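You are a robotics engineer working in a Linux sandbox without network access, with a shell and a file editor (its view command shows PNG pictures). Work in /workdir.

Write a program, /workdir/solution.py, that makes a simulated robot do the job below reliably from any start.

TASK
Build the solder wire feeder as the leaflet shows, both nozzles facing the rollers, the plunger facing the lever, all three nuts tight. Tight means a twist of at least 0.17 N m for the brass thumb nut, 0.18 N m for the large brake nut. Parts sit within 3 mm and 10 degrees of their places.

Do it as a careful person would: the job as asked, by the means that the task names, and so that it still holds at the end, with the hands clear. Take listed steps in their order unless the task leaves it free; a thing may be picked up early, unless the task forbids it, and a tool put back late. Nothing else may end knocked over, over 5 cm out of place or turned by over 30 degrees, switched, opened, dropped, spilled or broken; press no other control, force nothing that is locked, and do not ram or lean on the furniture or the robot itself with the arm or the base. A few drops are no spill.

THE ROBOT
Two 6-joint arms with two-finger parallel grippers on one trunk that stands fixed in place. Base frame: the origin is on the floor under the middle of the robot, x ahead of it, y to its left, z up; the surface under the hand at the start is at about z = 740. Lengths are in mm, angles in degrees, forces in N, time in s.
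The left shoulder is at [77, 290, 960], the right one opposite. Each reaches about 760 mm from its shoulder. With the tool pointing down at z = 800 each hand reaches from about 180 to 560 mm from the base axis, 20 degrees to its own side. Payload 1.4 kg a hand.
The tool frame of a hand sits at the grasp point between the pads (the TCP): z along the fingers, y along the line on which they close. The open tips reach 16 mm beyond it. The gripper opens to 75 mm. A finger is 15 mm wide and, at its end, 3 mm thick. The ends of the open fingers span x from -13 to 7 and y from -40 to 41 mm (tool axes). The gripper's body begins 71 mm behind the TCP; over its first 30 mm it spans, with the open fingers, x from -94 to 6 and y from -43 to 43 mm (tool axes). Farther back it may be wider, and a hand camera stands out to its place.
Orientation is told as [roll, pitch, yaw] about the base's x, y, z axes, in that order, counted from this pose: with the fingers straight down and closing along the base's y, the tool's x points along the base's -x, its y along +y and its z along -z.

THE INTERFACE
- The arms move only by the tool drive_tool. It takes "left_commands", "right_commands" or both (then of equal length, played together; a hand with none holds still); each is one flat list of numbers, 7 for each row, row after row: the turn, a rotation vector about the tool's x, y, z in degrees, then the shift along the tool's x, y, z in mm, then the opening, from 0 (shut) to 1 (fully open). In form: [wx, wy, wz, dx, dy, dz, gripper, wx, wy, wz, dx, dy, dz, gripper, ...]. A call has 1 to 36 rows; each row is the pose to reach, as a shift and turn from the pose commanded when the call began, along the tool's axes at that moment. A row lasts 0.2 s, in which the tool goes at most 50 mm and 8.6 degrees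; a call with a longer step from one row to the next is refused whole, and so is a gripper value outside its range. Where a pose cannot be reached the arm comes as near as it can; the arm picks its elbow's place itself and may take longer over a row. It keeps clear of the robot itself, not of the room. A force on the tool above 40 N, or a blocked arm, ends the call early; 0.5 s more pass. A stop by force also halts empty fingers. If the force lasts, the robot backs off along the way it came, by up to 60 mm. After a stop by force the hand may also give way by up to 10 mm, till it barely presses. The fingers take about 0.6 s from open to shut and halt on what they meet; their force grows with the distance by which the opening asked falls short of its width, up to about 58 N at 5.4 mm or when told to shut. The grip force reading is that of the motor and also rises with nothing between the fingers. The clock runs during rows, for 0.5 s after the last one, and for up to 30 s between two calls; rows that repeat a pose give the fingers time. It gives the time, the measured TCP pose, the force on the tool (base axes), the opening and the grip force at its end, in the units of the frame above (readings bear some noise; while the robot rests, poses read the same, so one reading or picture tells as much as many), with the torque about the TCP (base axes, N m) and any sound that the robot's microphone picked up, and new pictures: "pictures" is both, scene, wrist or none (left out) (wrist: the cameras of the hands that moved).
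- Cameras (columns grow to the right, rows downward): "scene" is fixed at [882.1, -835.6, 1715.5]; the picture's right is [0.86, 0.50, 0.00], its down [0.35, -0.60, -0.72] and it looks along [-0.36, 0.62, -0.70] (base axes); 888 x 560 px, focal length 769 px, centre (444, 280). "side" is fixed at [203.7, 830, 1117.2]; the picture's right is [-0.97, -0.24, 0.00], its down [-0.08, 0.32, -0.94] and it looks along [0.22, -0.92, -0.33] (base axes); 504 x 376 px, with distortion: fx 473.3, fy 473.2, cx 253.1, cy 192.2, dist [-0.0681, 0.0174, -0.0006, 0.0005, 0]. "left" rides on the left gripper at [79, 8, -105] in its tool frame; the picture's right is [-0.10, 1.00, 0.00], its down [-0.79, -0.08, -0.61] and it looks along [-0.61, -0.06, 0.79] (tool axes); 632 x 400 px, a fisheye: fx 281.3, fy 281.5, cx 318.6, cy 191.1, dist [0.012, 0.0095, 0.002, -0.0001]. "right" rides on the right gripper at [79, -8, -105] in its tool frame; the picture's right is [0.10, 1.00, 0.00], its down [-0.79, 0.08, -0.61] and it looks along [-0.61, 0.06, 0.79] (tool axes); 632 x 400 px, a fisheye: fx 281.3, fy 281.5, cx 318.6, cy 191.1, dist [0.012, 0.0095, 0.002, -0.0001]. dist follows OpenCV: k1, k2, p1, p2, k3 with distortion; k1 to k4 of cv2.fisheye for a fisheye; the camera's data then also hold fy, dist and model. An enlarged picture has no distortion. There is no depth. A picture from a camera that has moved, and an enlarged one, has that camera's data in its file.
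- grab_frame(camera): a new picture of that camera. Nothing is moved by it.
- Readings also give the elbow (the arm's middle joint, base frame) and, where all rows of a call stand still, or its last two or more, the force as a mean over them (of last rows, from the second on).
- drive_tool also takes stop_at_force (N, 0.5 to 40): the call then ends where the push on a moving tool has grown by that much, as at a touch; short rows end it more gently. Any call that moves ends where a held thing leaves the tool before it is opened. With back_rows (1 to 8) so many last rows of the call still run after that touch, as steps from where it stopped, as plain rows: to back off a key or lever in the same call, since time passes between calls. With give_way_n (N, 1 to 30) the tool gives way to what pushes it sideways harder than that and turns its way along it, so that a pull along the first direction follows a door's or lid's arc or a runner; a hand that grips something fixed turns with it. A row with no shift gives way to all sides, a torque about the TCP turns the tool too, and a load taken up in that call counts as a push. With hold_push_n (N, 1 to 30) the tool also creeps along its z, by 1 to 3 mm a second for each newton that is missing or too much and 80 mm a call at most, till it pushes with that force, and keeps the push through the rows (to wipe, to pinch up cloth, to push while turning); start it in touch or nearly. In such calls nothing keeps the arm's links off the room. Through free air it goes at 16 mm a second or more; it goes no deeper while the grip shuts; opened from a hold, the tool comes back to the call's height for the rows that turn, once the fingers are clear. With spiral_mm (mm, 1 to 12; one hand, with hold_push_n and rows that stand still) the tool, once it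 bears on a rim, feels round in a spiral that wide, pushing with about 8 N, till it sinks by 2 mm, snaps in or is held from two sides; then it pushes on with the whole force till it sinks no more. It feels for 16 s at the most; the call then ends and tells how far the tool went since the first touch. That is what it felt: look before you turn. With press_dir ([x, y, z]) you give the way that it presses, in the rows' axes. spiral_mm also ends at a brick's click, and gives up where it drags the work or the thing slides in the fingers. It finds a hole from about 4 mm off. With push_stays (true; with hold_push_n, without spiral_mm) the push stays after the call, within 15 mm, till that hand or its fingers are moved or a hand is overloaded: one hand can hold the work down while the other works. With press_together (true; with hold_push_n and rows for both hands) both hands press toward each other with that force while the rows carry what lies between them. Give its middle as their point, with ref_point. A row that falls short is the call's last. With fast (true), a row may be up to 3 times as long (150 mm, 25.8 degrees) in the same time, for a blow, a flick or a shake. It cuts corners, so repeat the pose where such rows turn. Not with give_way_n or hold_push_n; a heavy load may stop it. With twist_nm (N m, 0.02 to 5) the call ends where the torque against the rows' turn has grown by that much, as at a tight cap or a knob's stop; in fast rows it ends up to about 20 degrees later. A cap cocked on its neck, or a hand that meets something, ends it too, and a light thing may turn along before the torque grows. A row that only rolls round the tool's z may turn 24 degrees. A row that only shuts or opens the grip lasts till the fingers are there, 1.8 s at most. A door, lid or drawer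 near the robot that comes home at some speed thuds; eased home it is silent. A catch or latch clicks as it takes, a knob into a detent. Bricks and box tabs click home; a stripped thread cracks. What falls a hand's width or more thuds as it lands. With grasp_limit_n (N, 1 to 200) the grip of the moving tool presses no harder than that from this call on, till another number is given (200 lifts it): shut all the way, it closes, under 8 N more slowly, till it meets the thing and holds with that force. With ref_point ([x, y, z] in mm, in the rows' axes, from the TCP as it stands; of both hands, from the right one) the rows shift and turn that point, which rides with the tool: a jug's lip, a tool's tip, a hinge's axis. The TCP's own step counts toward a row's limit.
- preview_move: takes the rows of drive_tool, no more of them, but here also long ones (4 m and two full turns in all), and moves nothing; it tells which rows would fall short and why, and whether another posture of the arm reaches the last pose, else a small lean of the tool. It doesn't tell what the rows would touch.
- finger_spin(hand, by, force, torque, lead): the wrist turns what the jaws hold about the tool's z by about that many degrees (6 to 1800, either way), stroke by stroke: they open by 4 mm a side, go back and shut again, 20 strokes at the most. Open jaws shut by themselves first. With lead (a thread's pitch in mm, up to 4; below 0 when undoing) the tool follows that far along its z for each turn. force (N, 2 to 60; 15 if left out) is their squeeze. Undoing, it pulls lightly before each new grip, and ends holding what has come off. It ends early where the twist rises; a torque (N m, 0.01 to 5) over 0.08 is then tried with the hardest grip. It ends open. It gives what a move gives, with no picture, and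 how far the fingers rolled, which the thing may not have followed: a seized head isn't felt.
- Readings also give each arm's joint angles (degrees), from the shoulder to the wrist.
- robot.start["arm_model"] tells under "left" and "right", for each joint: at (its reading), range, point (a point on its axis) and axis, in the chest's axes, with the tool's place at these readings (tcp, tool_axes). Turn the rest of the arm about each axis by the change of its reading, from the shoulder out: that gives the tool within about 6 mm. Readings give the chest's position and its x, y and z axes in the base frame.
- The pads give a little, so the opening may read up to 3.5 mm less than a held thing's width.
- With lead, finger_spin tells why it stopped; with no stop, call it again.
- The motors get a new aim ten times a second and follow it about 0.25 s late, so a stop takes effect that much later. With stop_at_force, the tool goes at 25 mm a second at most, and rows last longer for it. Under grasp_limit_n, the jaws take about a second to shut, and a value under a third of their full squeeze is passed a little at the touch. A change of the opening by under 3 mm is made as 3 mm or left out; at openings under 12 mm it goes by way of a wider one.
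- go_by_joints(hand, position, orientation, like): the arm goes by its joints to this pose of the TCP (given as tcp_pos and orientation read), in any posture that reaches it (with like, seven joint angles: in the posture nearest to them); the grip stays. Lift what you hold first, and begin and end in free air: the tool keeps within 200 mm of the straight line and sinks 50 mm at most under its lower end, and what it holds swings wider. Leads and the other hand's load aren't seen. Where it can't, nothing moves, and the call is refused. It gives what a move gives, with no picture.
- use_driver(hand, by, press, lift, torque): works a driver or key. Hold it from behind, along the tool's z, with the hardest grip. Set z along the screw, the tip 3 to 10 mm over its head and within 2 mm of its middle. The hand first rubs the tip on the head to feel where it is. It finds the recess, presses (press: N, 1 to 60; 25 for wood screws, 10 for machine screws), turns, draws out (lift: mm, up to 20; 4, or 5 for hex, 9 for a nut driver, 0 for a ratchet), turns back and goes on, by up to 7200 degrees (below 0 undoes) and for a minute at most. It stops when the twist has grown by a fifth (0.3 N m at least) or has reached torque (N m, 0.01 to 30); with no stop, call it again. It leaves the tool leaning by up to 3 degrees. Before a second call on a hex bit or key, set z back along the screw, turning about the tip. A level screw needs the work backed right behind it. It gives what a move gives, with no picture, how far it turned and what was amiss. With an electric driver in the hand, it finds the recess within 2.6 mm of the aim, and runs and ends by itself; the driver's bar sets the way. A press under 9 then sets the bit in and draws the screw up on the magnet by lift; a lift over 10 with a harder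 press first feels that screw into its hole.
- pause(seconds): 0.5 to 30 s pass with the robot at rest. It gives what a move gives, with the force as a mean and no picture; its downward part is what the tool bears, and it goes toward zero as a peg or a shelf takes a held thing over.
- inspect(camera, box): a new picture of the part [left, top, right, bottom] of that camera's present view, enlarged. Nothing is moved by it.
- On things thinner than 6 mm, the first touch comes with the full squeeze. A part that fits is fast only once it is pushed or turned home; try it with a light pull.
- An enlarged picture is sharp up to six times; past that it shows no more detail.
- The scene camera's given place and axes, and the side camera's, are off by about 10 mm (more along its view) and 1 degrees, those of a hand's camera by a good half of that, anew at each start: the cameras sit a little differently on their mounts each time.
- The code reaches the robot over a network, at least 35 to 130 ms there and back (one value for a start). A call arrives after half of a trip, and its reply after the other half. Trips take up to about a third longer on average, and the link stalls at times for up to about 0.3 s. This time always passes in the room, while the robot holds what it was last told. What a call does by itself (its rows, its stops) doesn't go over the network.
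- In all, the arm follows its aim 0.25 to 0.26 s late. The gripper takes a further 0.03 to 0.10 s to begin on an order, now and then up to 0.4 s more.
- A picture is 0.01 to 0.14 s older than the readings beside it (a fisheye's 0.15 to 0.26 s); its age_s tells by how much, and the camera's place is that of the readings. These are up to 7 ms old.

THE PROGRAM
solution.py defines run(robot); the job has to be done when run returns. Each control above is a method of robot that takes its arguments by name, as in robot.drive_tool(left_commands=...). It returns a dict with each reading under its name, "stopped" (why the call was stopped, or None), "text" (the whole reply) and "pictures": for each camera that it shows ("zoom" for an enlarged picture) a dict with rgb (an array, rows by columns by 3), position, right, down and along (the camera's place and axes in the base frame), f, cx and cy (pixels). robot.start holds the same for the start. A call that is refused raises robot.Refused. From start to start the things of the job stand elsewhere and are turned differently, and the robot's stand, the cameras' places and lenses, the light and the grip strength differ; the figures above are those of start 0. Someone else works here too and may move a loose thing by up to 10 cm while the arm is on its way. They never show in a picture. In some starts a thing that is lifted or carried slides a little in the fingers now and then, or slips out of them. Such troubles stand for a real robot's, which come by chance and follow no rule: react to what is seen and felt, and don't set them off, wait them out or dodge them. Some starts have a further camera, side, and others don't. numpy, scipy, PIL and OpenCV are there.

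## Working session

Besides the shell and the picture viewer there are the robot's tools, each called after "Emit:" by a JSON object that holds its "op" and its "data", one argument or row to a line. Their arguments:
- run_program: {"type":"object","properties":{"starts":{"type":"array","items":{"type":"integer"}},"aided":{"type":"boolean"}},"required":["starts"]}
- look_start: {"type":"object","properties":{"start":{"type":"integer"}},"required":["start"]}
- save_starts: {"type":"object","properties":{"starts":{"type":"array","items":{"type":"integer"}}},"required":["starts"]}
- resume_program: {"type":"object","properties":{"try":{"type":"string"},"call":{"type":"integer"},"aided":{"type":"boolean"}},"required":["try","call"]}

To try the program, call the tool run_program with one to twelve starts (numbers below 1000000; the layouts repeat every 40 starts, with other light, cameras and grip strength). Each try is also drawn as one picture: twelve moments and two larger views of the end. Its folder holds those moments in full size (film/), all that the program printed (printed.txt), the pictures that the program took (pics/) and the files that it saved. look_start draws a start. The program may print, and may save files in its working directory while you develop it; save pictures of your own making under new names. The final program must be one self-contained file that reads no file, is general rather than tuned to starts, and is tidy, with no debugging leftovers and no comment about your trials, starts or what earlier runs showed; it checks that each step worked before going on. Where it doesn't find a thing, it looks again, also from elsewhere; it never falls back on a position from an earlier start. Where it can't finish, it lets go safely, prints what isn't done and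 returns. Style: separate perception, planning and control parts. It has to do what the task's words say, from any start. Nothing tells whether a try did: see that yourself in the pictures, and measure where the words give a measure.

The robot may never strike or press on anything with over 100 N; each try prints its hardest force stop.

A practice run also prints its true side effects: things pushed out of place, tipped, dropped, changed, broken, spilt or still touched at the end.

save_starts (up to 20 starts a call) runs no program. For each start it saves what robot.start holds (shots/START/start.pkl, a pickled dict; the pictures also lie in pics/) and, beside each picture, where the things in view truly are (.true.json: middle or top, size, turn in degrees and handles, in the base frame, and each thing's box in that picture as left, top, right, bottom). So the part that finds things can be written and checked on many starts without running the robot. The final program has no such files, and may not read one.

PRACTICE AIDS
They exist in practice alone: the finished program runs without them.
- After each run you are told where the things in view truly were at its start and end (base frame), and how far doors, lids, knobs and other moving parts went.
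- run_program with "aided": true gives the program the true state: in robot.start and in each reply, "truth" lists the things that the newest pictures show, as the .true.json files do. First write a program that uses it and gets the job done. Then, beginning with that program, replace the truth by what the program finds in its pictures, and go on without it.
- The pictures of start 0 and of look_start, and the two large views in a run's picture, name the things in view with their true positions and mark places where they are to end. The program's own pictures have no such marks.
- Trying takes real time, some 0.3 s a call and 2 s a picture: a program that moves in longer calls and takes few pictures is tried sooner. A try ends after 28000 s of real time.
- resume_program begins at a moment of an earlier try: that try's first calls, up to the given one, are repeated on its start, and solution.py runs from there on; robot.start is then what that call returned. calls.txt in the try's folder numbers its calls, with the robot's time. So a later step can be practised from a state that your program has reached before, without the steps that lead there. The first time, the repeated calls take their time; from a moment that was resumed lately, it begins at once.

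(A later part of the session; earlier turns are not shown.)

View /workdir/dev/m.png

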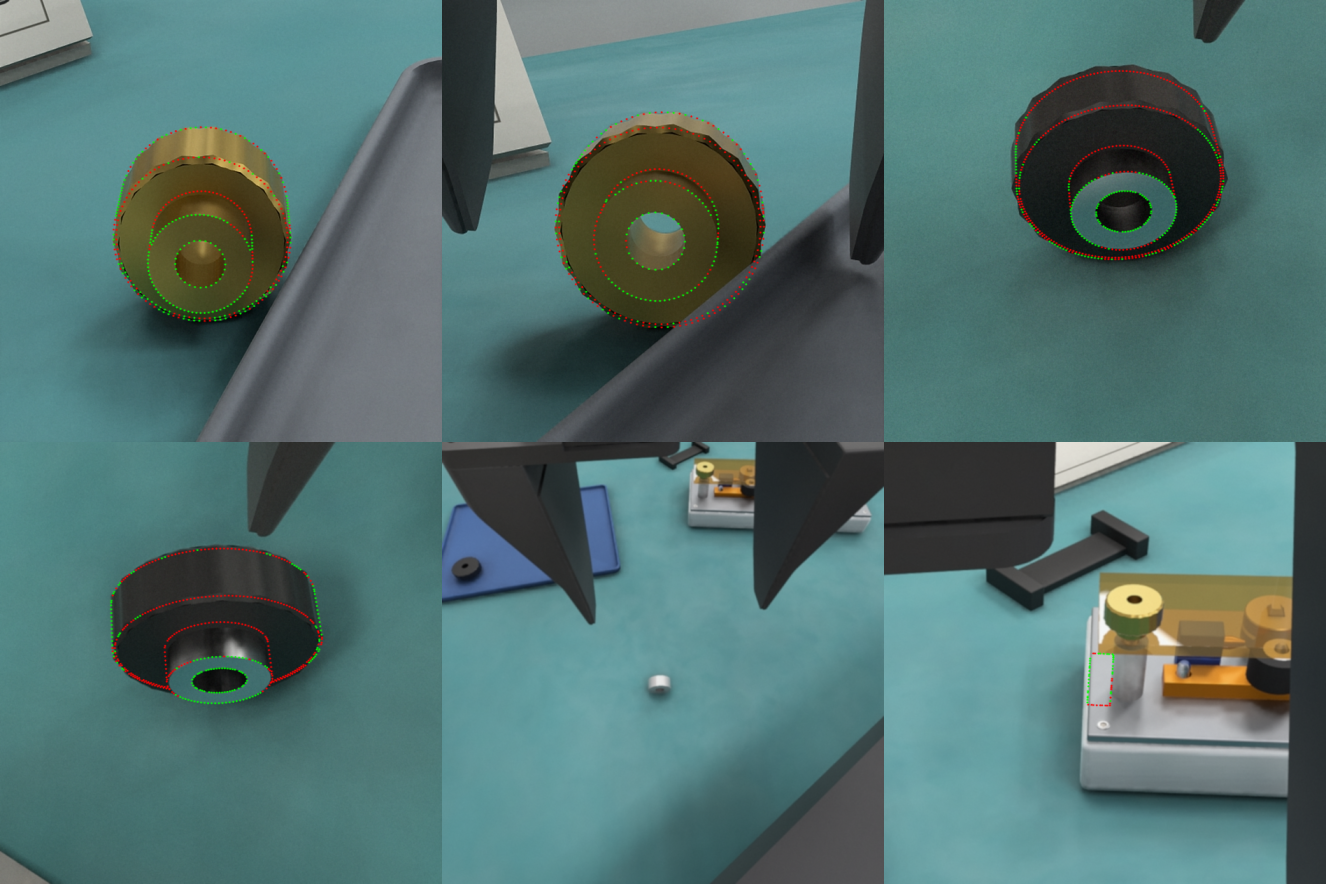

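```bash
cd /workdir; for s in 182 183; do echo == $s; grep -B200 "does not get tight" runs/026_start$s/log.txt | grep -v "fit#\|lies\|seat \|faces" | sed -E 's/ [0-9]+s [0-9]+r//; s/ +/ /g; s/the commanded pose.*//' | awk '/leg /{n=0} {a[n++]=$0} END{for(i=0;i<n;i++) if(i<22||i>n-4) print a[i]}' | cut -c1-140; done; grep "40 N\|stops so far" runs/026_start183/log.txt | cut -c1-200 | head -3
```

```text
== 182
[770] leg left w34 tilt46 tip[0. 0. 8.] final=True cost3.24 up[-1. 0. 0.]>[0. 0. 1.] to[535. 67. 825.] q[14. 58. 94. 74. 81. 10.]->[ 28. 34.
[775] reached [ 0.14 0.01 1.06 -0.06 0.28 -0.05]
[776] seen [ 0.27 -0.62 0.87 0.13 0.28 -0.24]
[777] closed [ 0.27 -0.62 0.87 0.13 0.28 -0.24] 31.90 [-3. -0.5 2.9]
[779] grasp [ 2.52 -0.04 -0.78 0.09 -2.57 0.08]
[787] plunge [-0.82 -0.24 -3.47 -0.04 -0.04 0.1 ] [-3.2 2.3 7.4]
[789] CONTACT brake nut 0.19 -1.93
[792] STARTED brake nut 80 0.19 -2.31
[792] INSERTED brake nut 1
[797] seated [-0.07 -0.26 7.14 0.07 -0. 0. ] eye [ -56.22 -140.18 61.77]
[797] stroke left 140 30.00
[805] turned 135.84 7.40 False [0.2 0.14 0.1 ] 32.50 [ 0.83 14.25 -7.53]
[809] turned 135.72 6.93 False [0.17 0.17 0.02] 33.20 [-0.4 13.06 -7.41]
[815] turned 135.92 6.46 False [0.15 0.14 0.08] 32.90 [ 1.62 14.91 -5.65]
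[821] turned 135.68 5.99 False [0.19 0.18 0.09] 32.90 [ 1.43 13. -6.24]
[827] turned 138.34 5.51 False [0.15 0.28 0.1 ] 32.50 [ 4.37 11.64 -0.66]
[833] turned 137.74 5.03 False [0.16 0.24 0.07] 33.20 [ 4.71 15.5 -4.75]
[839] turned 135.63 4.56 False [0.16 0.14 0.03] 33.50 [ 1.61 16.48 -6.91]
[845] turned 135.66 4.08 False [0.19 0.09 0.08] 33.20 [ 1.23 16.56 -8.99]
[851] turned 135.59 3.61 False [0.19 0.19 0.1 ] 32.90 [ 2.02 15.9 -5.95]
[857] turned 135.97 3.14 False [0.17 0.2 0.02] 33.20 [ 2.7 15.94 -4.92]
[863] turned 135.52 2.67 False [0.16 0.25 0.07] 33.20 [ 2.32 15.44 -4.06]
[981] tighten 97.25 [0.03 0.09 0.09] [-5.4 1.9 -0.6] 31.90
[981] turned 96.50 -2.79 False [0.03 0.09 0.09] 31.90 [ 0.69 10.13 -1.58]
[983] PRINT the brake nut does not get tight; trying again
== 183
[721] TEXT drive_tool stops so far: 3, the hardest at 51 N
[722] TEXT drive_tool stops so far: 3, the hardest at 51 N
[723] TEXT drive_tool stops so far: 3, the hardest at 51 N
[723] turned 146.37 -0.84 False [ 0.22 -0.16 0. ] 0.30 [-5.64 -1.42 1.7 ]
[724] TEXT drive_tool stops so far: 3, the hardest at 51 N
[725] TEXT drive_tool stops so far: 3, the hardest at 51 N
[726] TEXT drive_tool stops so far: 3, the hardest at 51 N
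[727] TEXT drive_tool stops so far: 3, the hardest at 51 N
[728] TEXT drive_tool stops so far: 3, the hardest at 51 N
[729] TEXT drive_tool stops so far: 3, the hardest at 51 N
[729] tighten 9.00 [ 0.1 -0.1 0.07] [-3.8 -3.1 28.3] 0.00
[730] TEXT drive_tool stops so far: 3, the hardest at 51 N
[730] tighten 18.00 [ 0.1 -0.1 0.1] [-3.7 -3.1 29.6] 0.00
[731] TEXT drive_tool stops so far: 3, the hardest at 51 N
[731] tighten 26.75 [ 0.11 -0.11 0.09] [-5.8 -4.8 28.8] 0.00
[732] TEXT drive_tool stops so far: 3, the hardest at 51 N
[732] tighten 35.75 [ 0.06 -0.03 0.1 ] [-5.2 -2.7 28. ] 0.00
[733] TEXT drive_tool stops so far: 3, the hardest at 51 N
[733] tighten 44.50 [ 0.05 -0.02 0.08] [-5.4 -2.9 28.8] 0.00
[734] TEXT drive_tool stops so far: 3, the hardest at 51 N
[734] tighten 53.50 [ 0.01 -0.05 0.07] [-5.1 -3.7 29.3] 0.00
[735] TEXT drive_tool stops so far: 3, the hardest at 51 N
[835] TEXT drive_tool stops so far: 3, the hardest at 51 N
[836] TEXT drive_tool stops so far: 3, the hardest at 51 N
[836] PRINT the brass nut does not get tight; trying again
[591 1248s 2168r]   TEXT drive_tool stops so far: 1, the hardest at 42 N | stopped in row 4 (right hand): the force on the tool passed its limit at 42 N (the readings are from after the stop); the com
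[592 1249s 2169r]   TEXT drive_tool stops so far: 1, the hardest at 42 N
[593 1250s 2170r]   TEXT drive_tool stops so far: 1, the hardest at 42 N
```

```bash
cd /workdir; ls; ls src dev; wc -l src/*; cat dev/build.sh
```

```text
dev
pics
runs
shots
solution.py
src
src_024
src_025
start0
dev:
L
R.npy
__pycache__
a.py
a1.py
a10.py
a11.py
a12.py
a13.py
a2.py
a3.py
a4.py
a5.py
a6.py
a7.py
a8.py
a9.py
an3.py
blocks.pkl
build.sh
cal.pkl
ck.py
common.py
ed.py
fv.py
hook.py
hp.pkl
kfit.py
lib0.py
m.png
m2.png
mont.py
mounts.pkl
mounts2.pkl
ortho.py
p0.txt
p1.txt
plan40.py
plot.py
pp.pkl
slides.py
stat.py
t.py
t2.py
t3.py
t4.py
t5.py
t6.py
tab.py
v01.pkl
x1.py
x2.py
x3.py
x4.py

src:
a_geometry.py
b_models.py
c_kinematics.py
d_edges.py
e_world.py
f_planning.py
g_arm.py
h_skills.py
  227 src/a_geometry.py
  170 src/b_models.py
   68 src/c_kinematics.py
  279 src/d_edges.py
  251 src/e_world.py
  346 src/f_planning.py
  182 src/g_arm.py
  344 src/h_skills.py
 1867 total
#!/bin/bash
# build.sh [final | experiment.py]
cd /workdir
python3 - "$@" <<'PY'
import sys,glob,re
s='\n\n'.join(open(f).read() for f in sorted(glob.glob('src/*.py')))
if sys.argv[1:]==['final']: s=re.sub(r'(?m)^ *note\(.*\n','',s)
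else: s+=open('dev/hook.py').read()+''.join('\n\n'+open(f).read() for f in sys.argv[1:])
open('solution.py','w').write(s); exec(compile(s,'solution.py','exec'),{'__name__':'__main__'}); print('built',len(s.split('\n')),'lines')
PY
```

```bash
cd /workdir; cat src/h_skills.py
```

```text
# =============================================================================
# Control: the job
# =============================================================================

FRESH_GRASP = (1.2, 0.5, 1.2, 1, 1.5, 2)
SAME_GRASP = (0.4, 0.3, 0.4, 0.1, 0.15, 0.1)
LIGHT_GRIP, FULL_GRIP = 25, 200
TIGHT = 0.45


class Fitter:
    def __init__(self, robot):
        self.arms = [Arm(robot, "left"), Arm(robot, "right")]
        self.world = World(self.arms)
        self.parked = set()

    def use(self, arm):
        """Clear the way for one arm."""
        for other in set(self.arms) - self.parked - {arm}:
            other.travel(park_pose(other), rest=0)
        self.parked = set(self.arms) - {arm}

    # ----- finding things

    def view(self, arm, point, distance, turn=0.0):
        self.use(arm)
        arm.travel(view_pose(arm, np.array([*point[:2], COVER_RESTS]), distance, turn), jaws=arm.FULL_OPENING)

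    def look_around(self, arm, wanted):
        picture = arm.look(np.array([(-0.55, -0.3, 1), (0.55, -0.3, 1)]))
        self.world.discover(arm, picture, [thing for thing in wanted if not thing.known])
        self.world.map_ground(arm, picture)

    def search(self, thing, *likely):
        """Look for a thing from one place after another: at the likely points, then ever farther from the first."""
        grid = itertools.product((330, 480, 620), (-400, -200, 0, 200, 400))
        points = [*likely, *sorted(grid, key=lambda point: norm(np.subtract(point, likely[0])))]
        for point, turn in itertools.product(points, (0, 45)):
            if thing.known:
                return
            arm = self.arms[0 if point[1] >= 0 else 1]
            self.view(arm, point, 340, turn * arm.side)
            self.look_around(arm, self.world.things if self.world.housing.known else [thing])
        if not thing.known:
            raise Failure(f"the {thing.kind.name} is nowhere to be seen")

    def survey(self):
        world = self.world
        for arm, tray in zip(self.arms, world.trays):
            middle = world.pose(world.housing)[:2, 3] if world.housing.known else (400, 0)
            self.view(arm, middle, 380)
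            calibrated = world.sight_fingers(arm)
            self.look_around(arm, [world.housing]) if not world.housing.known else world.sight_housing(arm)
            self.search(world.housing, middle)
            for turn in (-65, 65):
                self.view(arm, world.pose(world.housing)[:2, 3], 270, turn * arm.side)
                calibrated = calibrated or world.sight_fingers(arm)
                world.sight_housing(arm)
            self.view(arm, (350, 130 * arm.side), 380)
            self.look_around(arm, [])
            self.view(arm, (490, 320 * arm.side), 400)
            self.look_around(arm, [tray])
            if tray.known:
                self.view(arm, world.pose(tray)[:2, 3], 340)
            self.look_around(arm, [tray] + [part for part in world.parts if part.kind is not COVER])
        trays = [world.pose(tray)[:2, 3] for tray in world.trays if tray.known]
        for part in sorted(world.parts, key=lambda part: part.kind is not COVER):
            self.search(part, *(trays if trays and part.kind is not COVER else [(600, 0)]))

    # ----- carrying

    def find_again(self, arm, thing, expected):
        """A part's pose as the arm sees it now, if it still lies where the plan has it."""
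        seen = self.world.sight(arm, thing)
        if seen is None:
            thing.lose()
            raise Setback(f"the {thing.kind.name} is not where it was")
        seen = alike(seen, expected, thing.kind)
        if norm(to_twist(inv(expected) @ seen)) > 14 or tilt_of(seen @ inv(expected)) > 5:
            raise Setback(f"the {thing.kind.name} does not lie as expected")
        return seen

    def reach_down(self, arm, goal, depth):
        """Line the fingers up just over a part, then lower them by depth along its sides."""
        arm.glide(shift(z=depth + 5) @ goal, pace=5)
        arm.settle(shift(z=depth + 5) @ goal, 2.5)
        if arm.glide(goal, pace=4, touch=14) and (arm.tool - goal)[2, 3] > 3:
            raise Setback("the fingers met something on their way down")

    def pull(self, pull, thing):
        """Hook the cover by its far edge and draw it nearer, unless the close view calls for a new plan."""
        arm, expected = pull.arm, self.world.pose(thing)
        self.use(arm)
        arm.travel(shift(z=30) @ pull.start, jaws=0)
        offset = shift(*(self.find_again(arm, thing, expected) - expected)[:3, 3])
        if norm((self.world.pose(thing) - expected)[:3, 3]) > 4:
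            return
        thing.moved = True
        self.reach_down(arm, offset @ pull.start, 10)
        note("hook", to_twist(inv(arm.tool) @ offset @ pull.start))
        arm.glide(offset @ pull.end, pace=2, free=False)
        note("hook end", (arm.tool - offset @ pull.end)[:3, 3])
        self.world.put(thing, pull.outcome, 4, 1, 6)
        arm.glide(shift(*0.2 * (pull.start - pull.end)[:3, 3]) @ shift(z=6) @ arm.tool, shift(z=30) @ arm.tool, pace=4)
        if self.world.sight(arm, thing) is None:
            thing.lose()
        note("pulled", to_twist(inv(pull.outcome) @ alike(self.world.pose(thing), pull.outcome, COVER)))

    def pick(self, leg, thing):
        arm, kind = leg.arm, thing.kind
        self.use(arm)
        depth = apply(leg.start, kind.shape.points)[:, 2].max() - arm.underside(leg.start @ leg.grip.tool, leg.opening)
        arm.travel(shift(z=depth + 18) @ leg.start @ leg.grip.tool, jaws=leg.opening)
        seen = self.find_again(arm, thing, leg.start)
        self.reach_down(arm, seen @ leg.grip.tool, depth)
        note("reached", to_twist(inv(arm.tool) @ seen @ leg.grip.tool))
        seen = self.find_again(arm, thing, seen)
        note("seen", to_twist(inv(arm.tool) @ seen @ leg.grip.tool))
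        arm.settle(seen @ leg.grip.tool, 1.6, 5)
        grasp, thing.moved = inv(arm.tool) @ seen, True
        arm.set_jaws(0, 3, grasp_limit_n=FULL_GRIP)
        note("closed", to_twist(grasp @ leg.grip.tool), arm.opening, arm.force)
        if abs(arm.opening + 1.3 - leg.grip.width) > 3:
            raise Setback(f"the fingers did not close on the {kind.name}")
        arm.held, arm.grasp = thing, shift(y=-(grasp @ leg.grip.tool)[1, 3]) @ grasp
        arm.glide(shift(z=28) @ arm.tool)
        if arm.opening < 2 or not self.world.sight_held(arm, FRESH_GRASP):
            raise Setback(f"the {kind.name} did not come up in the fingers")
        note("grasp", to_twist(leg.grip.tool @ arm.grasp))

    def let_go(self, arm, room=8):
        arm.set_jaws(arm.opening + room, 2)
        arm.held = None
        arm.glide(shift(z=30) @ arm.tool, pace=6)

    def set_down(self, arm, pose, lean=np.eye(4)):
        """Put the held part down so that it comes to rest at a pose; with a lean, it settles the last of the way."""
        shape = arm.held.shape
        release = shift(z=shape.lowest(pose) - shape.lowest(pose @ lean)) @ pose @ lean
        arm.travel(shift(z=20) @ release @ inv(arm.grasp))
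        self.world.sight_held(arm, SAME_GRASP)
        arm.glide(shift(z=-2.5) @ release @ inv(arm.grasp), pace=3, free=False)
        note("set down", to_twist(inv(release) @ arm.tool @ arm.grasp), arm.force)
        self.world.put(arm.held, pose, 2, 1, 2)
        self.let_go(arm, 12)

    # ----- fitting

    def sight_housing(self, arm):
        housing = self.world.sight_housing(arm)
        if housing is None:
            self.world.housing.lose()
            raise Setback("the housing is not where it was")
        return housing

    def sight_seat(self, leg, step):
        """The seat of the held part as the arm sees it now."""
        arm, world = leg.arm, self.world
        housing = self.sight_housing(arm)
        if not world.sight_held(arm, SAME_GRASP):
            raise Setback(f"the {step.kind.name} is not in the fingers as it was")
        slide = to_twist(arm.grasp @ leg.grip.tool)
        if norm(slide[:3]) > 7 or norm(slide[3:]) > 15:
            raise Setback(f"the {step.kind.name} has slid in the fingers")
        seat = alike(housing @ step.seat, leg.end, step.kind)
        note("seat", to_twist(inv(seat) @ arm.tool @ arm.grasp), "slide", slide)
        return seat

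    def misplacement(self, leg, step):
        """How far the held part is seen to be beside its seat, and above it."""
        seat = self.sight_seat(leg, step)
        pose = inv(seat) @ leg.arm.tool @ leg.arm.grasp
        return norm(pose[:2, 3]), apply(pose, step.kind.holes)[:, 2].max()

    def thread_on(self, leg, step, seat):
        """Lower the held part onto the tips of its pins. Tells whether they went in."""
        arm, tips = leg.arm, shift(z=step.entry) @ seat @ inv(leg.arm.grasp)
        arm.settle(shift(z=3) @ tips, 1.5, 2)
        if norm((arm.tool - tips)[:2, 3]) > 4:
            return False
        arm.glide(shift(z=-4.5 if step.pitch else -6) @ tips, pace=2.5, free=False)
        note("plunge", to_twist(inv(seat @ shift(z=step.entry)) @ arm.tool @ arm.grasp), arm.force)
        if (tips - arm.tool)[2, 3] < (1 if step.pitch else 2.5):
            return False
        beside, above = self.misplacement(leg, step)
        note("CONTACT", step.kind.name, beside, above - step.entry)
        return step.entry - above > (max(0.6, beside - 0.3) if step.pitch else 3)

    def push_home(self, leg, step, seat):
        """Slide the held part down its pins. Tells whether it got to its seat."""
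        arm = leg.arm
        for _ in range(3):
            arm.glide(shift(z=-2) @ seat @ inv(arm.grasp), pace=3, free=False, touch=10)
            note("down", to_twist(inv(seat) @ arm.tool @ arm.grasp), arm.force)
            if (arm.tool @ arm.grasp - seat)[2, 3] < 1.5:
                break
        beside, above = self.misplacement(leg, step)
        note("BOTTOM", step.kind.name, beside, above)
        return beside < 3 and above < 2

    def start_thread(self, leg, step, seat):
        """Turn a nut that sits on the tip of its stud till the thread holds it. Tells whether it does."""
        arm, pose = leg.arm, shift(z=step.entry - 4) @ seat
        terrain = Terrain(self.world, arm.held)
        span = np.clip(free_turn(arm, terrain, pose, inv(arm.grasp), leg.grip.width + 8)[1][0], 20, 120)
        self.turn(arm, pose, inv(arm.grasp), 0, span, 8, free=False)
        beside, above = self.misplacement(leg, step)
        note("STARTED", step.kind.name, span, beside, above - step.entry)
        if step.entry - above > beside - 1.3:
            return True
        self.turn(arm, pose, inv(arm.grasp), span, -10, 8, free=False)
        return False

    def insert(self, leg, thing, step):
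        """Put the held part in its place, trying anew where it lands on top of its pins."""
        arm, finish = leg.arm, self.start_thread if step.pitch else self.push_home
        arm.travel(shift(z=step.entry + 19) @ leg.end @ inv(arm.grasp))
        seat = self.sight_seat(leg, step)
        for attempt in range(20):
            arm.glide(shift(z=step.entry + 3) @ seat @ inv(arm.grasp), pace=4)
            aside = apply(rot_z(137 * attempt), (np.clip(0.25 * (attempt - 3), 0, 1.6), 0, 0))
            seat = shift(*aside) @ self.sight_seat(leg, step)
            if self.thread_on(leg, step, seat) and finish(leg, step, seat):
                note("INSERTED", step.kind.name, attempt + 1)
                self.let_go(arm)
                arm.set_jaws(60)
                return self.check_seated(arm, thing, step, step.entry if step.pitch else 2)
        raise Setback(f"the {step.kind.name} does not go onto its place")

    def check_seated(self, arm, thing, step, height):
        """See that a part is on its pins, no more than height above its seat."""
        thing.seat = step.seat @ shift(z=height - 2)
        seen = self.world.sight_seated(arm, thing, step.seat, step.entry + 1)
        if seen is None:
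            self.world.put(thing, self.world.pose(thing), 1, 1, 1)
            thing.lose()
            raise Setback(f"the {step.kind.name} is not in its place")
        error = to_twist(inv(step.seat) @ alike(seen, step.seat, step.kind))
        note("seated", error, "eye", apply(inv(self.world.pose(thing)), arm.camera[:3, 3]))
        if norm(error[:2]) > 3 or error[2] > height or norm(error[3:]) > 7:
            self.world.put(thing, self.world.pose(self.world.housing) @ seen, 1, 1, 2)
            raise Setback(f"the {step.kind.name} does not sit right")

    # ----- nuts

    def turn(self, arm, pose, tool, start, end, pace, **options):
        """Take the hand round a nut's axis, clockwise from one angle to another."""
        angles = np.linspace(start, end, int(abs(end - start) / pace) + 2)[1:]
        return arm.follow(arm.joints_for(pose @ rot_z(-angles) @ tool), fast=pace > 8, **options)

    def tighten(self, arm, pose, tool, span):
        """Turn on with a hard grip, little by little. Tells whether the twist got high enough."""
        arm.set_jaws(0, grasp_limit_n=FULL_GRIP)
        angle = 0
        while angle < min(span, 90):
            step = np.clip((TIGHT - arm.torque[2]) / 0.04, 3, 9)
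            self.turn(arm, pose, tool, angle, angle + step, 5, free=False)
            angle += step
            note("tighten", angle, arm.torque, arm.force, arm.opening)
            if arm.torque[2] > TIGHT:
                return True
        return False

    def screw_down(self, thing, step):
        stroke = plan_stroke(self.world, thing, step)
        arm, tool, wide = stroke.arm, stroke.grip.tool, stroke.grip.width + 12
        note("stroke", arm.name, stroke.span, 180 - tilt_of(tool))
        self.use(arm)
        arm.travel(shift(z=step.entry + 28) @ stroke.start @ tool, jaws=wide)
        seat = alike(self.sight_housing(arm) @ step.seat, stroke.start, step.kind)
        height, snug = step.entry - 2, False
        self.reach_down(arm, shift(z=height) @ seat @ tool, 12)
        while height > -3:
            pose = shift(z=max(height, 0)) @ seat
            arm.settle(pose @ tool, 2.2, 2)
            if snug or height < -1:
                if self.tighten(arm, pose, tool, stroke.span):
                    self.let_go(arm, 12)
                    return self.check_seated(arm, thing, step, 2)
                snug = False
            else:
                arm.set_jaws(0, grasp_limit_n=LIGHT_GRIP)
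                snug = self.turn(arm, pose, tool, 0, stroke.span, 21, free=False, rest=0, twist_nm=0.15)
            turned = wrap(-yaw_of(inv(pose) @ arm.tool @ inv(tool)) - 120) + 120
            note("turned", turned, height, bool(snug), arm.torque, arm.opening, (arm.tool - pose @ tool)[:3, 3])
            height -= step.pitch * max(turned, 30) / 360
            arm.set_jaws(wide)
            self.turn(arm, shift(z=max(height, 0)) @ seat, tool, turned, 0, 21)
        raise Setback(f"the {step.kind.name} does not get tight")

    # ----- the leaflet

    def recover(self, leg):
        """Empty the hands and lift them after a setback."""
        for arm in set(self.arms) - self.parked:
            thing = arm.held
            if thing and arm.opening > 2:
                self.set_down(arm, plan_put_back(self.world, leg, thing))
                continue
            if thing:
                self.world.put(thing, arm.tool @ arm.grasp, 1, 1, 1)
                thing.lose()
            self.let_go(arm)

    def fit(self, step):
        world, leg = self.world, None
        thing = next(part for part in world.parts if part.kind is step.kind and part.seat is None)
        for _ in range(16):
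            try:
                for wanted in (world.housing, thing):
                    self.search(wanted, world.pose(wanted)[:2, 3])
                if thing.seat is None:
                    terrain = Terrain(world, thing)
                    leg = plan_leg(world, terrain, thing, step, world.pose(thing))
                    pull = plan_pull(world, terrain, thing, step) if thing.kind is COVER else None
                    note("leg", leg, *((pull.arm.name, pull.cost, wrap(yaw_of(inv(world.pose(thing)) @ pull.outcome), 180), pull.arm.joints_for(pull.start).round()) if pull else ()))
                    if pull and not (leg and leg.cost < pull.cost):
                        self.pull(pull, thing)
                        continue
                    if leg is None:
                        thing.lose()
                        raise Setback(f"no hand can take the {thing.kind.name} where it lies")
                    self.pick(leg, thing)
                    if not leg.final:
                        self.set_down(leg.arm, leg.end, leg.grip.lean)
                        continue
                    self.insert(leg, thing, step)
                if step.pitch:
                    self.screw_down(thing, step)
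                return world.finish(thing)
            except Setback as setback:
                print(f"{setback}; trying again")
                if leg:
                    thing.misses[leg.arm, leg.grip] += 1
                self.recover(leg)
        raise Failure(f"the {thing.kind.name} could not be fitted")


def run(robot):
    fitter = Fitter(robot)
    fitter.survey()
    for step in LEAFLET:
        fitter.fit(step)
    fitter.use(None)
```

```bash
cd /workdir; cat src/g_arm.py src/e_world.py
```

```text
# =============================================================================
# Control: one arm
# =============================================================================

class Setback(Exception):
    """A step did not work out; it may when tried again."""


class Failure(Exception):
    """The job cannot be finished."""


class Arm:
    """An arm with its hand camera. Poses here are true ones: the readings, corrected by what is known of their errors."""

    FULL_OPENING = 75.0
    SMALLEST_MOVE = np.array([0.04, 0.06, 0.1, 0.1, 0.1, 0.2])

    def __init__(self, robot, name):
        self.robot, self.name, self.side = robot, name, 1 if name == "left" else -1
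        self.lens = robot.start["pictures"][name]
        self.errors = np.zeros(12)
        self.play = np.zeros(6)
        self.aim = self._read_pose(robot.start)
        self.aim_doubt = 1.0
        self.joints = inverse(self.side, self.aim)
        self.jaws = self.FULL_OPENING
        self.held = None
        self.grasp = np.eye(4)
        axes = np.transpose([self.lens[axis] for axis in ("right", "down", "along")])
        self.given_mount = inv(self.aim) @ make_pose(axes, self.lens["position"])
        self._read(robot.start)

    # ----- readings

    def _read_pose(self, reply):
        turn = Rotation.from_euler("xyz", reply[f"{self.name}_orientation"], degrees=True)
        return make_pose(turn.as_matrix(), reply[f"{self.name}_tcp_pos"]) @ DOWN

    def _read(self, reply):
        self._pass_through(inverse(self.side, self._read_pose(reply)))
        self.opening = reply[f"{self.name}_opening"]
        self.force = np.array(reply[f"{self.name}_contact_force"])
        self.torque = np.array(reply[f"{self.name}_ft_torque"])

    def _pass_through(self, joints):
        self.play = np.clip(self.play + (joints - self.joints) / BACKLASH, -1, 1)
        self.joints = joints

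    def tool_at(self, joints, errors=None):
        return forward(self.side, joints + sag(joints) + (self.errors if errors is None else errors)[:6])

    def camera_with(self, errors):
        return self.tool_at(self.joints - BACKLASH * self.play, errors) @ self.given_mount @ from_twist(errors[6:])

    @property
    def mount(self):
        return self.given_mount @ from_twist(self.errors[6:])

    @property
    def tool(self):
        return self.tool_at(self.joints - BACKLASH * self.play)

    @property
    def camera(self):
        return self.tool @ self.mount

    def joints_for(self, tools):
        """The readings at which the tool truly has these poses."""
        joints = inverse(self.side, tools, self.errors[:6])
        return joints - sag(joints) - self.errors[:6]

    def room_at(self, tools):
        return joint_room(inverse(self.side, tools, self.errors[:6]) - self.errors[:6])

    # ----- camera

    def look(self, points, border=6):
        """An enlarged picture that takes in these points of the camera's frame."""
        lens = self.lens
        radius = np.maximum(norm(points[:, :2], axis=1), 1e-6)
        angle = np.arctan2(radius, points[:, 2])
        angle *= 1 + lens["dist"][0] * angle ** 2
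        pixels = lens["f"] * points[:, :2] * (angle / radius)[:, None] + (lens["cx"], lens["cy"])
        rows, columns = np.shape(lens["rgb"])[:2]
        first, last = np.array([columns / 2 - 210, 0]), np.array([columns / 2 + 210, rows])
        low, high = np.clip([pixels.min(0) - border, pixels.max(0) + border], first, last)
        half = np.clip((high - low).max() / 2, 53, 170)
        middle = np.clip((low + high) / 2, first + half, last - half)
        box = [float(v) for v in np.r_[middle - half, middle + half]]
        return Picture(self.robot.inspect(camera=self.name, box=box)["pictures"]["zoom"])

    # ----- motion

    def follow(self, path, jaws=None, rest=2, free=True, **options):
        """Drive through postures, one a row, leading each joint by its friction and backlash.

        free tells that the hand touches nothing on the way. Gives the reason for a stop, if there was one.
        """
        self.jaws = self.jaws if jaws is None else min(jaws, self.FULL_OPENING)
        motors, aims, play, links = [self.joints], [], self.play, self.joints - BACKLASH * self.play
        for joints in path:
            way = np.clip((joints - links) / self.SMALLEST_MOVE, -1, 1)
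            play, links = np.where(np.abs(way) == 1, (way, joints), (play, links))
            motors.append(joints + BACKLASH * play)
            aims.append(forward(self.side, motors[-1] + FRICTION_LAG * way))
        most = 25 if options.get("fast") else 8.4
        aims = [row for a, b in zip([self.aim] + aims, aims) for row in between(a, b, 48, most)]
        self.aim_doubt += 0.1 + 0.1 * len(aims)
        for first in range(0, len(aims), 32):
            line = [self.aim] + aims[first:first + 32]
            reply = self._drive(line[1:] + [aims[-1]] * rest * (first + 32 >= len(aims)), **options)
            if reply["stopped"]:
                self._read(reply)
                pose = self._read_pose(reply)
                self.aim = pose if "measured" in reply["stopped"] else nearest_on(line, pose)
                self.aim_doubt += 2
                return reply["stopped"]
        for joints in motors[:-1]:
            self._pass_through(joints)
        self._read(reply)
        if free and rest:
            self._trim_aim(self.joints - motors[-4:][0])
        return None

    def _trim_aim(self, moved):
        """The motors' aim wanders; what friction does not explain of their lag is put down to that."""
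        aimed = inverse(self.side, self.aim)
        lag = aimed - self.joints
        lag -= np.where(np.abs(moved) > 0.15, FRICTION_LAG * np.sign(moved), np.clip(lag, -FRICTION_LAG, FRICTION_LAG))
        self.aim_doubt /= 1 + self.aim_doubt
        self.aim = forward(self.side, aimed - self.aim_doubt * lag)

    def _drive(self, aims, **stops):
        rows = np.c_[np.roll(to_twist(inv(self.aim) @ np.array(aims)), 3, axis=1),
                     np.full(len(aims), self.jaws / self.FULL_OPENING)]
        reply = self.robot.drive_tool(**{f"{self.name}_commands": rows.ravel().tolist()}, **stops)
        self.aim = aims[-1]
        return reply

    def set_jaws(self, opening, rows=1, **options):
        self.jaws = min(opening, self.FULL_OPENING)
        self._read(self._drive([self.aim] * rows, **options))

    def glide(self, *goals, pace=8.0, touch=None, **options):
        """Move the tool along straight lines, pace mm a row, or till it touches something with so many newtons."""
        tools = [pose for a, b in zip([self.tool, *goals], goals) for pose in between(a, b, pace)]
        path = self.joints_for(np.array(tools))
        if touch:
            options["stop_at_force"] = touch if path[:, 2].min() > STRETCHED else 2.5 * touch
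        return self.follow(path, **options)

    def settle(self, goal, tolerance, tries=3):
        """Correct the tool's place until it is near a goal."""
        for _ in range(tries):
            if norm((self.tool - goal)[:3, 3] * (1, 1, 0.7)) < tolerance:
                break
            self.glide(goal)

    def underside(self, tool, opening=0.0):
        """Height of the lowest point of the fingers and of what they hold."""
        points = FINGERTIP + np.outer((0.5, -0.5), (0, opening, 0))
        if self.held:
            points = np.vstack([points, apply(self.grasp, self.held.shape.points)])
        return apply(tool, points)[:, 2].min()

    def travel(self, goal, **options):
        """Go up, swing over and come down to a pose."""
        for _ in range(3):
            tool, opening = self.tool, self.opening
            up, over = (shift(z=max(CRUISE - self.underside(pose), 0)) @ pose for pose in (tool, goal))
            tools = between(tool, up, 18) + swing(self.side, up, over) + between(over, goal, 14) + [goal] * 4
            path = self.joints_for(np.array(tools))
            # A braking arm coasts through the play of its first joint: overshoot and ease back, so the play is known.
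            path[-7:, 0] += np.sign(path[-1, 0] - self.joints[0]) * np.array([0.6, 0.6, 0.6, 0.6, 0.4, 0.2, 0])
            if not self.follow(path, **options):
                return
            if self.held and self.opening < opening - 3:
                raise Setback(f"the {self.held.kind.name} has slipped")
            if self.joints[2] > STRETCHED + 10:
                break
        raise Setback(f"the {self.name} arm was stopped on its way")
# =============================================================================
# Perception: where the things are, and how the arms' readings err
# =============================================================================

class Thing:
    def __init__(self, kind, slot):
        self.kind = kind
        self.shape = kind.shape     # the housing's grows with the parts that are done
        self.slot = slot            # of its x, y, z and yaw in the world's state
        self.lie = np.eye(4)        # how it is tilted, after that yaw
        self.seat = None            # its pose on the housing, once it is fitted
        self.known = self.moved = self.done = False
        self.misses = Counter()     # how often each arm and grip has failed with it

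    def lose(self):
        self.known, self.moved, self.seat = False, True, None

    @property
    def may_have_fallen(self):
        return self.moved and len(self.kind.falls) > 0


def identify(picture, thing, place, doubt, blockers):
    """The best fit of a thing over a place on the floor, and that one of its kind's lies which it has."""
    kind, found = thing.kind, []
    yaws = {360: (0, 180), 90: range(0, 90, 18)}.get(kind.symmetry, (0,))
    lies, tries = kind.lies[:1], 300 if kind in (BASE, COVER) else 30
    if thing.may_have_fallen:
        lies, yaws, tries = kind.lies, range(0, 360, 18), 12
    for lie in lies:
        fit = locate(picture, thing.shape, place @ rot_z(np.array(yaws)) @ lie, carried(doubt, lie), blockers, tries)
        found.append((fit if found else right_way_round(picture, kind, fit, blockers, 0), lie))
    note("    lies", np.array([fit.evidence for fit, _ in found]).round()) if len(found) > 1 else 0
    best = max(found, key=lambda item: item[0].evidence)
    return best if best[0].evidence > 1.1 * found[0][0].evidence else found[0]


class World:
    """A Kalman filter over the things' places and each arm's joint offsets and camera mount."""

    ARM_SPREAD = (0.8, 0.8, 0.8, 2.5, 2.5, 2.5, 3, 3, 6, 0.5, 0.5, 0.5)

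    def __init__(self, arms):
        kinds = [BASE, TRAY, TRAY] + [step.kind for step in LEAFLET]
        self.arms = arms
        self.things = [Thing(kind, 12 * len(arms) + 4 * k + np.arange(4)) for k, kind in enumerate(kinds)]
        self.housing, self.trays, self.parts = self.things[0], self.things[1:3], self.things[3:]
        self.covariance = np.diag(np.square(self.ARM_SPREAD * len(arms) + (0.0,) * 4 * len(kinds)))
        self.state = np.zeros(len(self.covariance))
        for k, arm in enumerate(arms):
            arm.errors = self.state[12 * k:12 * k + 12]
        self.cover, self.cover_rests = self.things[kinds.index(COVER)], None
        self.ground = np.stack(np.meshgrid(*[np.arange(*span, 5.0) for span in WORKSPACE], TABLE), -1)[:, :, 0]
        self.bare = np.zeros(self.ground.shape[:2], bool)

    def pose(self, thing, state=None):
        if thing.seat is not None:
            return self.pose(self.housing, state) @ thing.seat
        x, y, z, yaw = (self.state if state is None else state)[thing.slot]
        return shift(x, y, z) @ rot_z(yaw) @ thing.lie

    def put(self, thing, pose, across, up, yaw):
        """Set a thing's place anew, with its spread."""
        thing.known, thing.seat = True, None
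        thing.lie = inv(levelled(pose)) @ pose if tilt_of(pose) > 4 else np.eye(4)
        self.state[thing.slot] = *pose[:3, 3], yaw_of(pose)
        self.covariance[thing.slot] = self.covariance[:, thing.slot] = 0
        self.loosen(thing, across, up, yaw)

    def loosen(self, thing, across, up, yaw):
        self.covariance[thing.slot, thing.slot] += np.square([across, across, up, yaw])

    def finish(self, thing):
        thing.done = True
        self.housing.shape = self.housing.shape.joined(thing.shape, thing.seat)

    def standing(self):
        return [thing for thing in self.things
                if thing.known and not thing.done and all(arm.held is not thing for arm in self.arms)]

    def blockers(self, arm, subject, housing=None):
        """All that can hide the subject from the arm's camera; housing is its pose there, if just seen."""
        view, tool = inv(arm.camera), inv(arm.mount)
        housing = view @ self.pose(self.housing) if housing is None else housing
        found = gripper_blockers(tool, arm.opening, 0.6 if subject is arm.held else 1.2) + [(BEAM, view, 5)]
        if arm.held not in (None, subject):
            found.append((arm.held.shape, tool @ arm.grasp, 1.5))
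        for thing in self.standing():
            if thing is not subject and thing.kind is not TRAY:
                pose = housing if thing is self.housing else view @ self.pose(thing)
                found.append((thing.shape, pose, 1.5 if subject is self.housing else -0.7))
        return found

    def _expect(self, predict):
        """A pose that follows from the state, its slopes and its covariance."""
        guess = predict(self.state)
        slopes = to_twist(inv(guess) @ [predict(self.state + step) for step in 0.01 * np.eye(len(self.state))]).T / 0.01
        return guess, slopes, slopes @ self.covariance @ slopes.T

    def _learn(self, predict, fit, noise):
        guess, slopes, spread = self._expect(predict)
        gain = self.covariance @ slopes.T @ inv(np.eye(6) + fit.information @ (spread + noise))
        self.state += gain @ (fit.information @ to_twist(inv(guess) @ fit.pose) + fit.pull)
        self.covariance -= gain @ fit.information @ slopes @ self.covariance
        self.covariance = (self.covariance + self.covariance.T) / 2 + 1e-4 * np.eye(len(self.state))
        if self.cover.known and not self.cover.moved:
            self.cover_rests = self.pose(self.cover)

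    def _seen_by(self, arm, thing):
        return lambda state: inv(arm.camera_with(state[12 * self.arms.index(arm):][:12])) @ self.pose(thing, state)

    def _noise(self, thing, pose):
        own = spread_of(0.6, 0.6, 0.15, 0.15) if thing is self.housing else spread_of(1.2, 1.2, 1.0, 1.0)
        return own + carried(spread_of(0.2, 0.004 * norm(pose[:3, 3]), 0.1, 0.1), pose)

    def sight_fingers(self, arm):
        """Learn from the fingers' outline how the camera sits on the hand."""
        def predict(state):
            return inv(arm.given_mount @ from_twist(state[12 * self.arms.index(arm):][6:12]))

        shape = finger_outline(arm.opening)
        guess, _, spread = self._expect(predict)
        fit = locate(arm.look(apply(guess, shape.points)), shape, [guess], 1.5 * spread, tries=300)
        if fit.support > 0.7:
            self._learn(predict, fit, spread_of(0.1, 0.1, 0.1, 0.1))
        return fit.support > 0.7

    def sight_housing(self, arm):
        """Look at the housing where it is expected. Gives its pose as this arm sees it now, or None."""
        housing, picture = self.housing, None
        predict = self._seen_by(arm, housing)
        for across, yaw, tries, enough in ((0.2, 0.1, 8, 0.72), (6, 4, 200, 0.6)):
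            self.loosen(housing, across, 0, yaw)
            guess, _, spread = self._expect(predict)
            picture = picture or arm.look(apply(guess, housing.shape.points), 22)
            noise = self._noise(housing, guess)
            fit = locate(picture, housing.shape, [guess], 2 * (spread + noise), self.blockers(arm, housing), tries)
            if fit.support > enough and fit.count > 40:
                self._learn(predict, fit, noise)
                return arm.camera @ fit.pose
        return None

    def sight(self, arm, part):
        """Look at a loose part where it is expected. Gives its pose as this arm sees it now, or None."""
        predict, blockers, fit = self._seen_by(arm, part), self.blockers(arm, part), None
        self.loosen(part, 1, 0, 2)
        guess, _, spread = self._expect(predict)
        picture, noise = arm.look(apply(guess, part.shape.points), 22), self._noise(part, guess)
        for widening, tries in (((0, 0, 0, 0), 20), ((7, 1, 0, 17), 150), ((9, 4, 9, 14), 2000)):
            doubt = 2 * (spread + noise) + carried(spread_of(*widening), part.lie)
            other = locate(picture, part.shape, [guess], doubt, blockers, tries)
            if tilt_of(part.lie) < 20:
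                other = right_way_round(picture, part.kind, other, blockers, 12)
            if fit is None or other.support > fit.support + 0.04 and other.evidence > fit.evidence:
                fit = other
            if fit.support > 0.84:
                break
        if fit.support < 0.66 or fit.count < 40:
            return None
        seen, expected = arm.camera @ fit.pose, self.pose(part)
        if tilt_of(seen @ inv(expected)) < 5:
            seen = levelled(seen, expected)
        if norm(to_twist(inv(expected) @ seen)) > 5:
            self.put(part, seen, 10, 3, 10)
        self._learn(predict, fit, noise)
        return seen

    def sight_held(self, arm, doubt):
        """Measure how the held part sits in the fingers. Tells whether it is there, as far as can be seen."""
        shape, guess, blockers = arm.held.shape, inv(arm.mount) @ arm.grasp, self.blockers(arm, arm.held)
        picture = arm.look(apply(guess, shape.points), 28)
        if len(Outline(picture, shape, guess, blockers)) < 60:
            return arm.opening > 2
        for spread, tries in ((doubt, 12), ((4, 0.7, 4, 2, 12, 3), 200)):
            middle = shift(*-apply(arm.grasp, (0, 0, arm.held.kind.top))) @ arm.grasp
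            spread = carried(np.diag(np.square(spread)), middle) + spread_of(0, 0, 0, spread[4])
            fit = locate(picture, shape, [guess], spread, blockers, tries)
            if fit.support > (0.7 if tries < 100 else 0.55) and fit.count > 35:
                spin = 0 if arm.held.kind.symmetry else yaw_of(inv(guess) @ fit.pose)
                arm.grasp = arm.mount @ fit.pose @ rot_z(-spin)
                return True
        return False

    def sight_seated(self, arm, thing, seat, rise=3.0):
        """A part's pose on the housing, looked for at its seat and above it; None if it is not there."""
        housing = self.sight_housing(arm)
        if housing is None:
            return None
        housing, shape = inv(arm.camera) @ housing, thing.kind.shape
        guesses = [housing @ seat @ shift(z=z) for z in np.arange(0, rise, 4.0)]
        picture = arm.look(np.vstack([apply(guess, shape.points) for guess in guesses]), 14)
        blockers = self.blockers(arm, thing, housing)
        fit = locate(picture, shape, guesses, spread_of(0.7, 2, 1.5, 2), blockers, 25)
        fit = right_way_round(picture, thing.kind, fit, blockers, 15)
        return inv(housing) @ fit.pose if fit.support > 0.55 and fit.count > 30 else None

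    def discover(self, arm, picture, wanted):
        """Search a picture for the wanted things, and check each find in a closer one."""
        for kind in dict.fromkeys(thing.kind for thing in wanted):
            missing = [thing for thing in wanted if thing.kind is kind]
            fallen = missing[0].may_have_fallen
            for floor in [{BASE: DECK, TRAY: TABLE, COVER: COVER_RESTS}.get(kind, TRAY_FLOOR)] + [DECK] * fallen:
                plane = inv(arm.camera) @ shift(z=floor)
                for place in (scan_fallen if fallen else scan)(picture, kind, plane) if missing else ():
                    place = shift(z=floor) @ place
                    if missing and self._is_vacant(kind, place) and self._confirm(arm, picture, missing[0], place):
                        missing.pop(0)

    def _is_vacant(self, kind, place):
        if kind is not BASE and place[2, 3] == DECK:
            if (np.abs(apply(inv(self.pose(self.housing)), place[:3, 3])) > HOUSING.points.max(0)).any():
                return False
        rivals = [other for other in (self.trays if kind is TRAY else self.parts) if other.known]
        return all(norm((self.pose(other) - place)[:2, 3]) > (150 if kind is TRAY else 13) for other in rivals)

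    def _confirm(self, arm, picture, thing, place):
        """Tell whether a thing is at a place; if so, note how it lies."""
        kind, predict, blockers = thing.kind, self._seen_by(arm, thing), self.blockers(arm, thing)
        up = {BASE: 0.3, TRAY: 0.3, COVER: 6}.get(kind, 2)
        self.put(thing, place, 2 if thing.may_have_fallen else 8, up, 5)
        thing.known = False
        guess, _, spread = self._expect(predict)
        noise, may_lean = self._noise(thing, guess), kind is COVER and thing.moved
        doubt = 1.5 * (spread + noise) + spread_of(0, 0, 9 * may_lean, 0)
        fit, lie = identify(picture, thing, guess, doubt, blockers)
        if fit.support < 0.5:
            return False
        closer = arm.look(apply(fit.pose, thing.shape.points), 12)
        fit, lie = identify(closer, thing, fit.pose @ inv(lie), doubt / 2, blockers)
        spots = closer.project(apply(fit.pose, [(*spot, z) for spot in kind.spots for z in (kind.top, kind.top / 2)]))
        whole = len(Outline(closer, thing.shape, fit.pose))
        if (fit.support < (0.77 if kind is TRAY else 0.68) or fit.count < max(0.5 * whole, 30)
                or not closer.has_colour(spots, kind.colour).any()):
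            return False
        seen = arm.camera @ fit.pose
        note("found", kind.name, seen[:3, 3], seen[2, :3], fit.support, fit.count, whole)
        self.put(thing, seen if may_lean else shift(*place[:3, 3]) @ rot_z(yaw_of(seen @ inv(lie))) @ lie, 100, up, 30)
        self._learn(predict, fit, 4 * noise)
        return True

    def map_ground(self, arm, picture):
        """Note where the picture shows the table's own colour."""
        pixels = picture.project(apply(inv(arm.camera), self.ground))
        shown = picture.shows(pixels)
        for thing in self.standing():
            local = apply(inv(self.pose(thing)), self.ground)[..., :2]
            shown &= (np.abs(local) > thing.kind.shape.points[:, :2].max(0)).any(-1)
        if shown.any():
            colours = picture.colours(pixels) + 1
            tint = colours / colours.sum(-1, keepdims=True)
            self.bare |= shown & (norm(tint - np.median(tint[shown], axis=0), axis=-1) < 0.045)
```

```bash
cd /workdir; dev/L 026 183 570 606 200 | grep -v "stops so far" | cut -c1-220 | head -80
```

```text
[573] fit#252 sight_housing BASE10 s=0.09 n=42
[573] fit#253 sight_housing BASE10 s=0.87 n=404
[579] turned 148.31 6 False [-0.01 0.17 0.03] 23.70 [-8.17 2.69 -7.48]
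[585] turned 146.30 5.59 False [ 0.07 -0.05 0.03] 0.00 [-9.89 -2.52 -3.5 ]
[591] TEXT drive_tool  | stop 4 (right hand): the force on the tool passed its limit at 42 N (the readings are from after the stop); 
[591] turned 35.95 5.18 True [-0.02 -0.02 -0.06] 0.60 [11.07 6.68 16. ]
[597] tighten 9.00 [ 0.09 -0.1 0.08] [-4.9 -4. 14.4] 0.00
[598] tighten 18.00 [ 0.03 -0.05 0.09] [ 2.5 0.5 17.5] 0.00
[599] tighten 27.00 [ 0.1 -0.05 0.07] [ 0.1 -1.6 13.9] 0.00
[600] tighten 36.00 [ 0.12 -0.07 0.05] [ 1.5 -0.5 14.8] 0.00
[601] tighten 45.00 [ 0.12 -0.03 0.07] [ 0.6 -0.4 17. ] 0.00
[602] tighten 54.00 [ 0.06 -0.09 0.07] [ 1.1 0.4 15. ] 0.00
[603] tighten 63.00 [ 0.08 -0.06 0.07] [-2. -1.4 15.1] 0.00
[604] tighten 72.00 [ 0.09 -0.08 0.08] [ 0.7 -0.1 16.1] 0.00
[605] tighten 81.00 [ 0.11 -0.17 0.03] [-4. -3.7 15.1] 0.00
[606] tighten 90.00 [ 0.1 -0.17 0.03] [-4.3 -3.2 15.8] 0.00
[606] turned 89.28 5.08 False [ 0.1 -0.17 0.03] 0.00 [-3.67 2.2 5.39]
```

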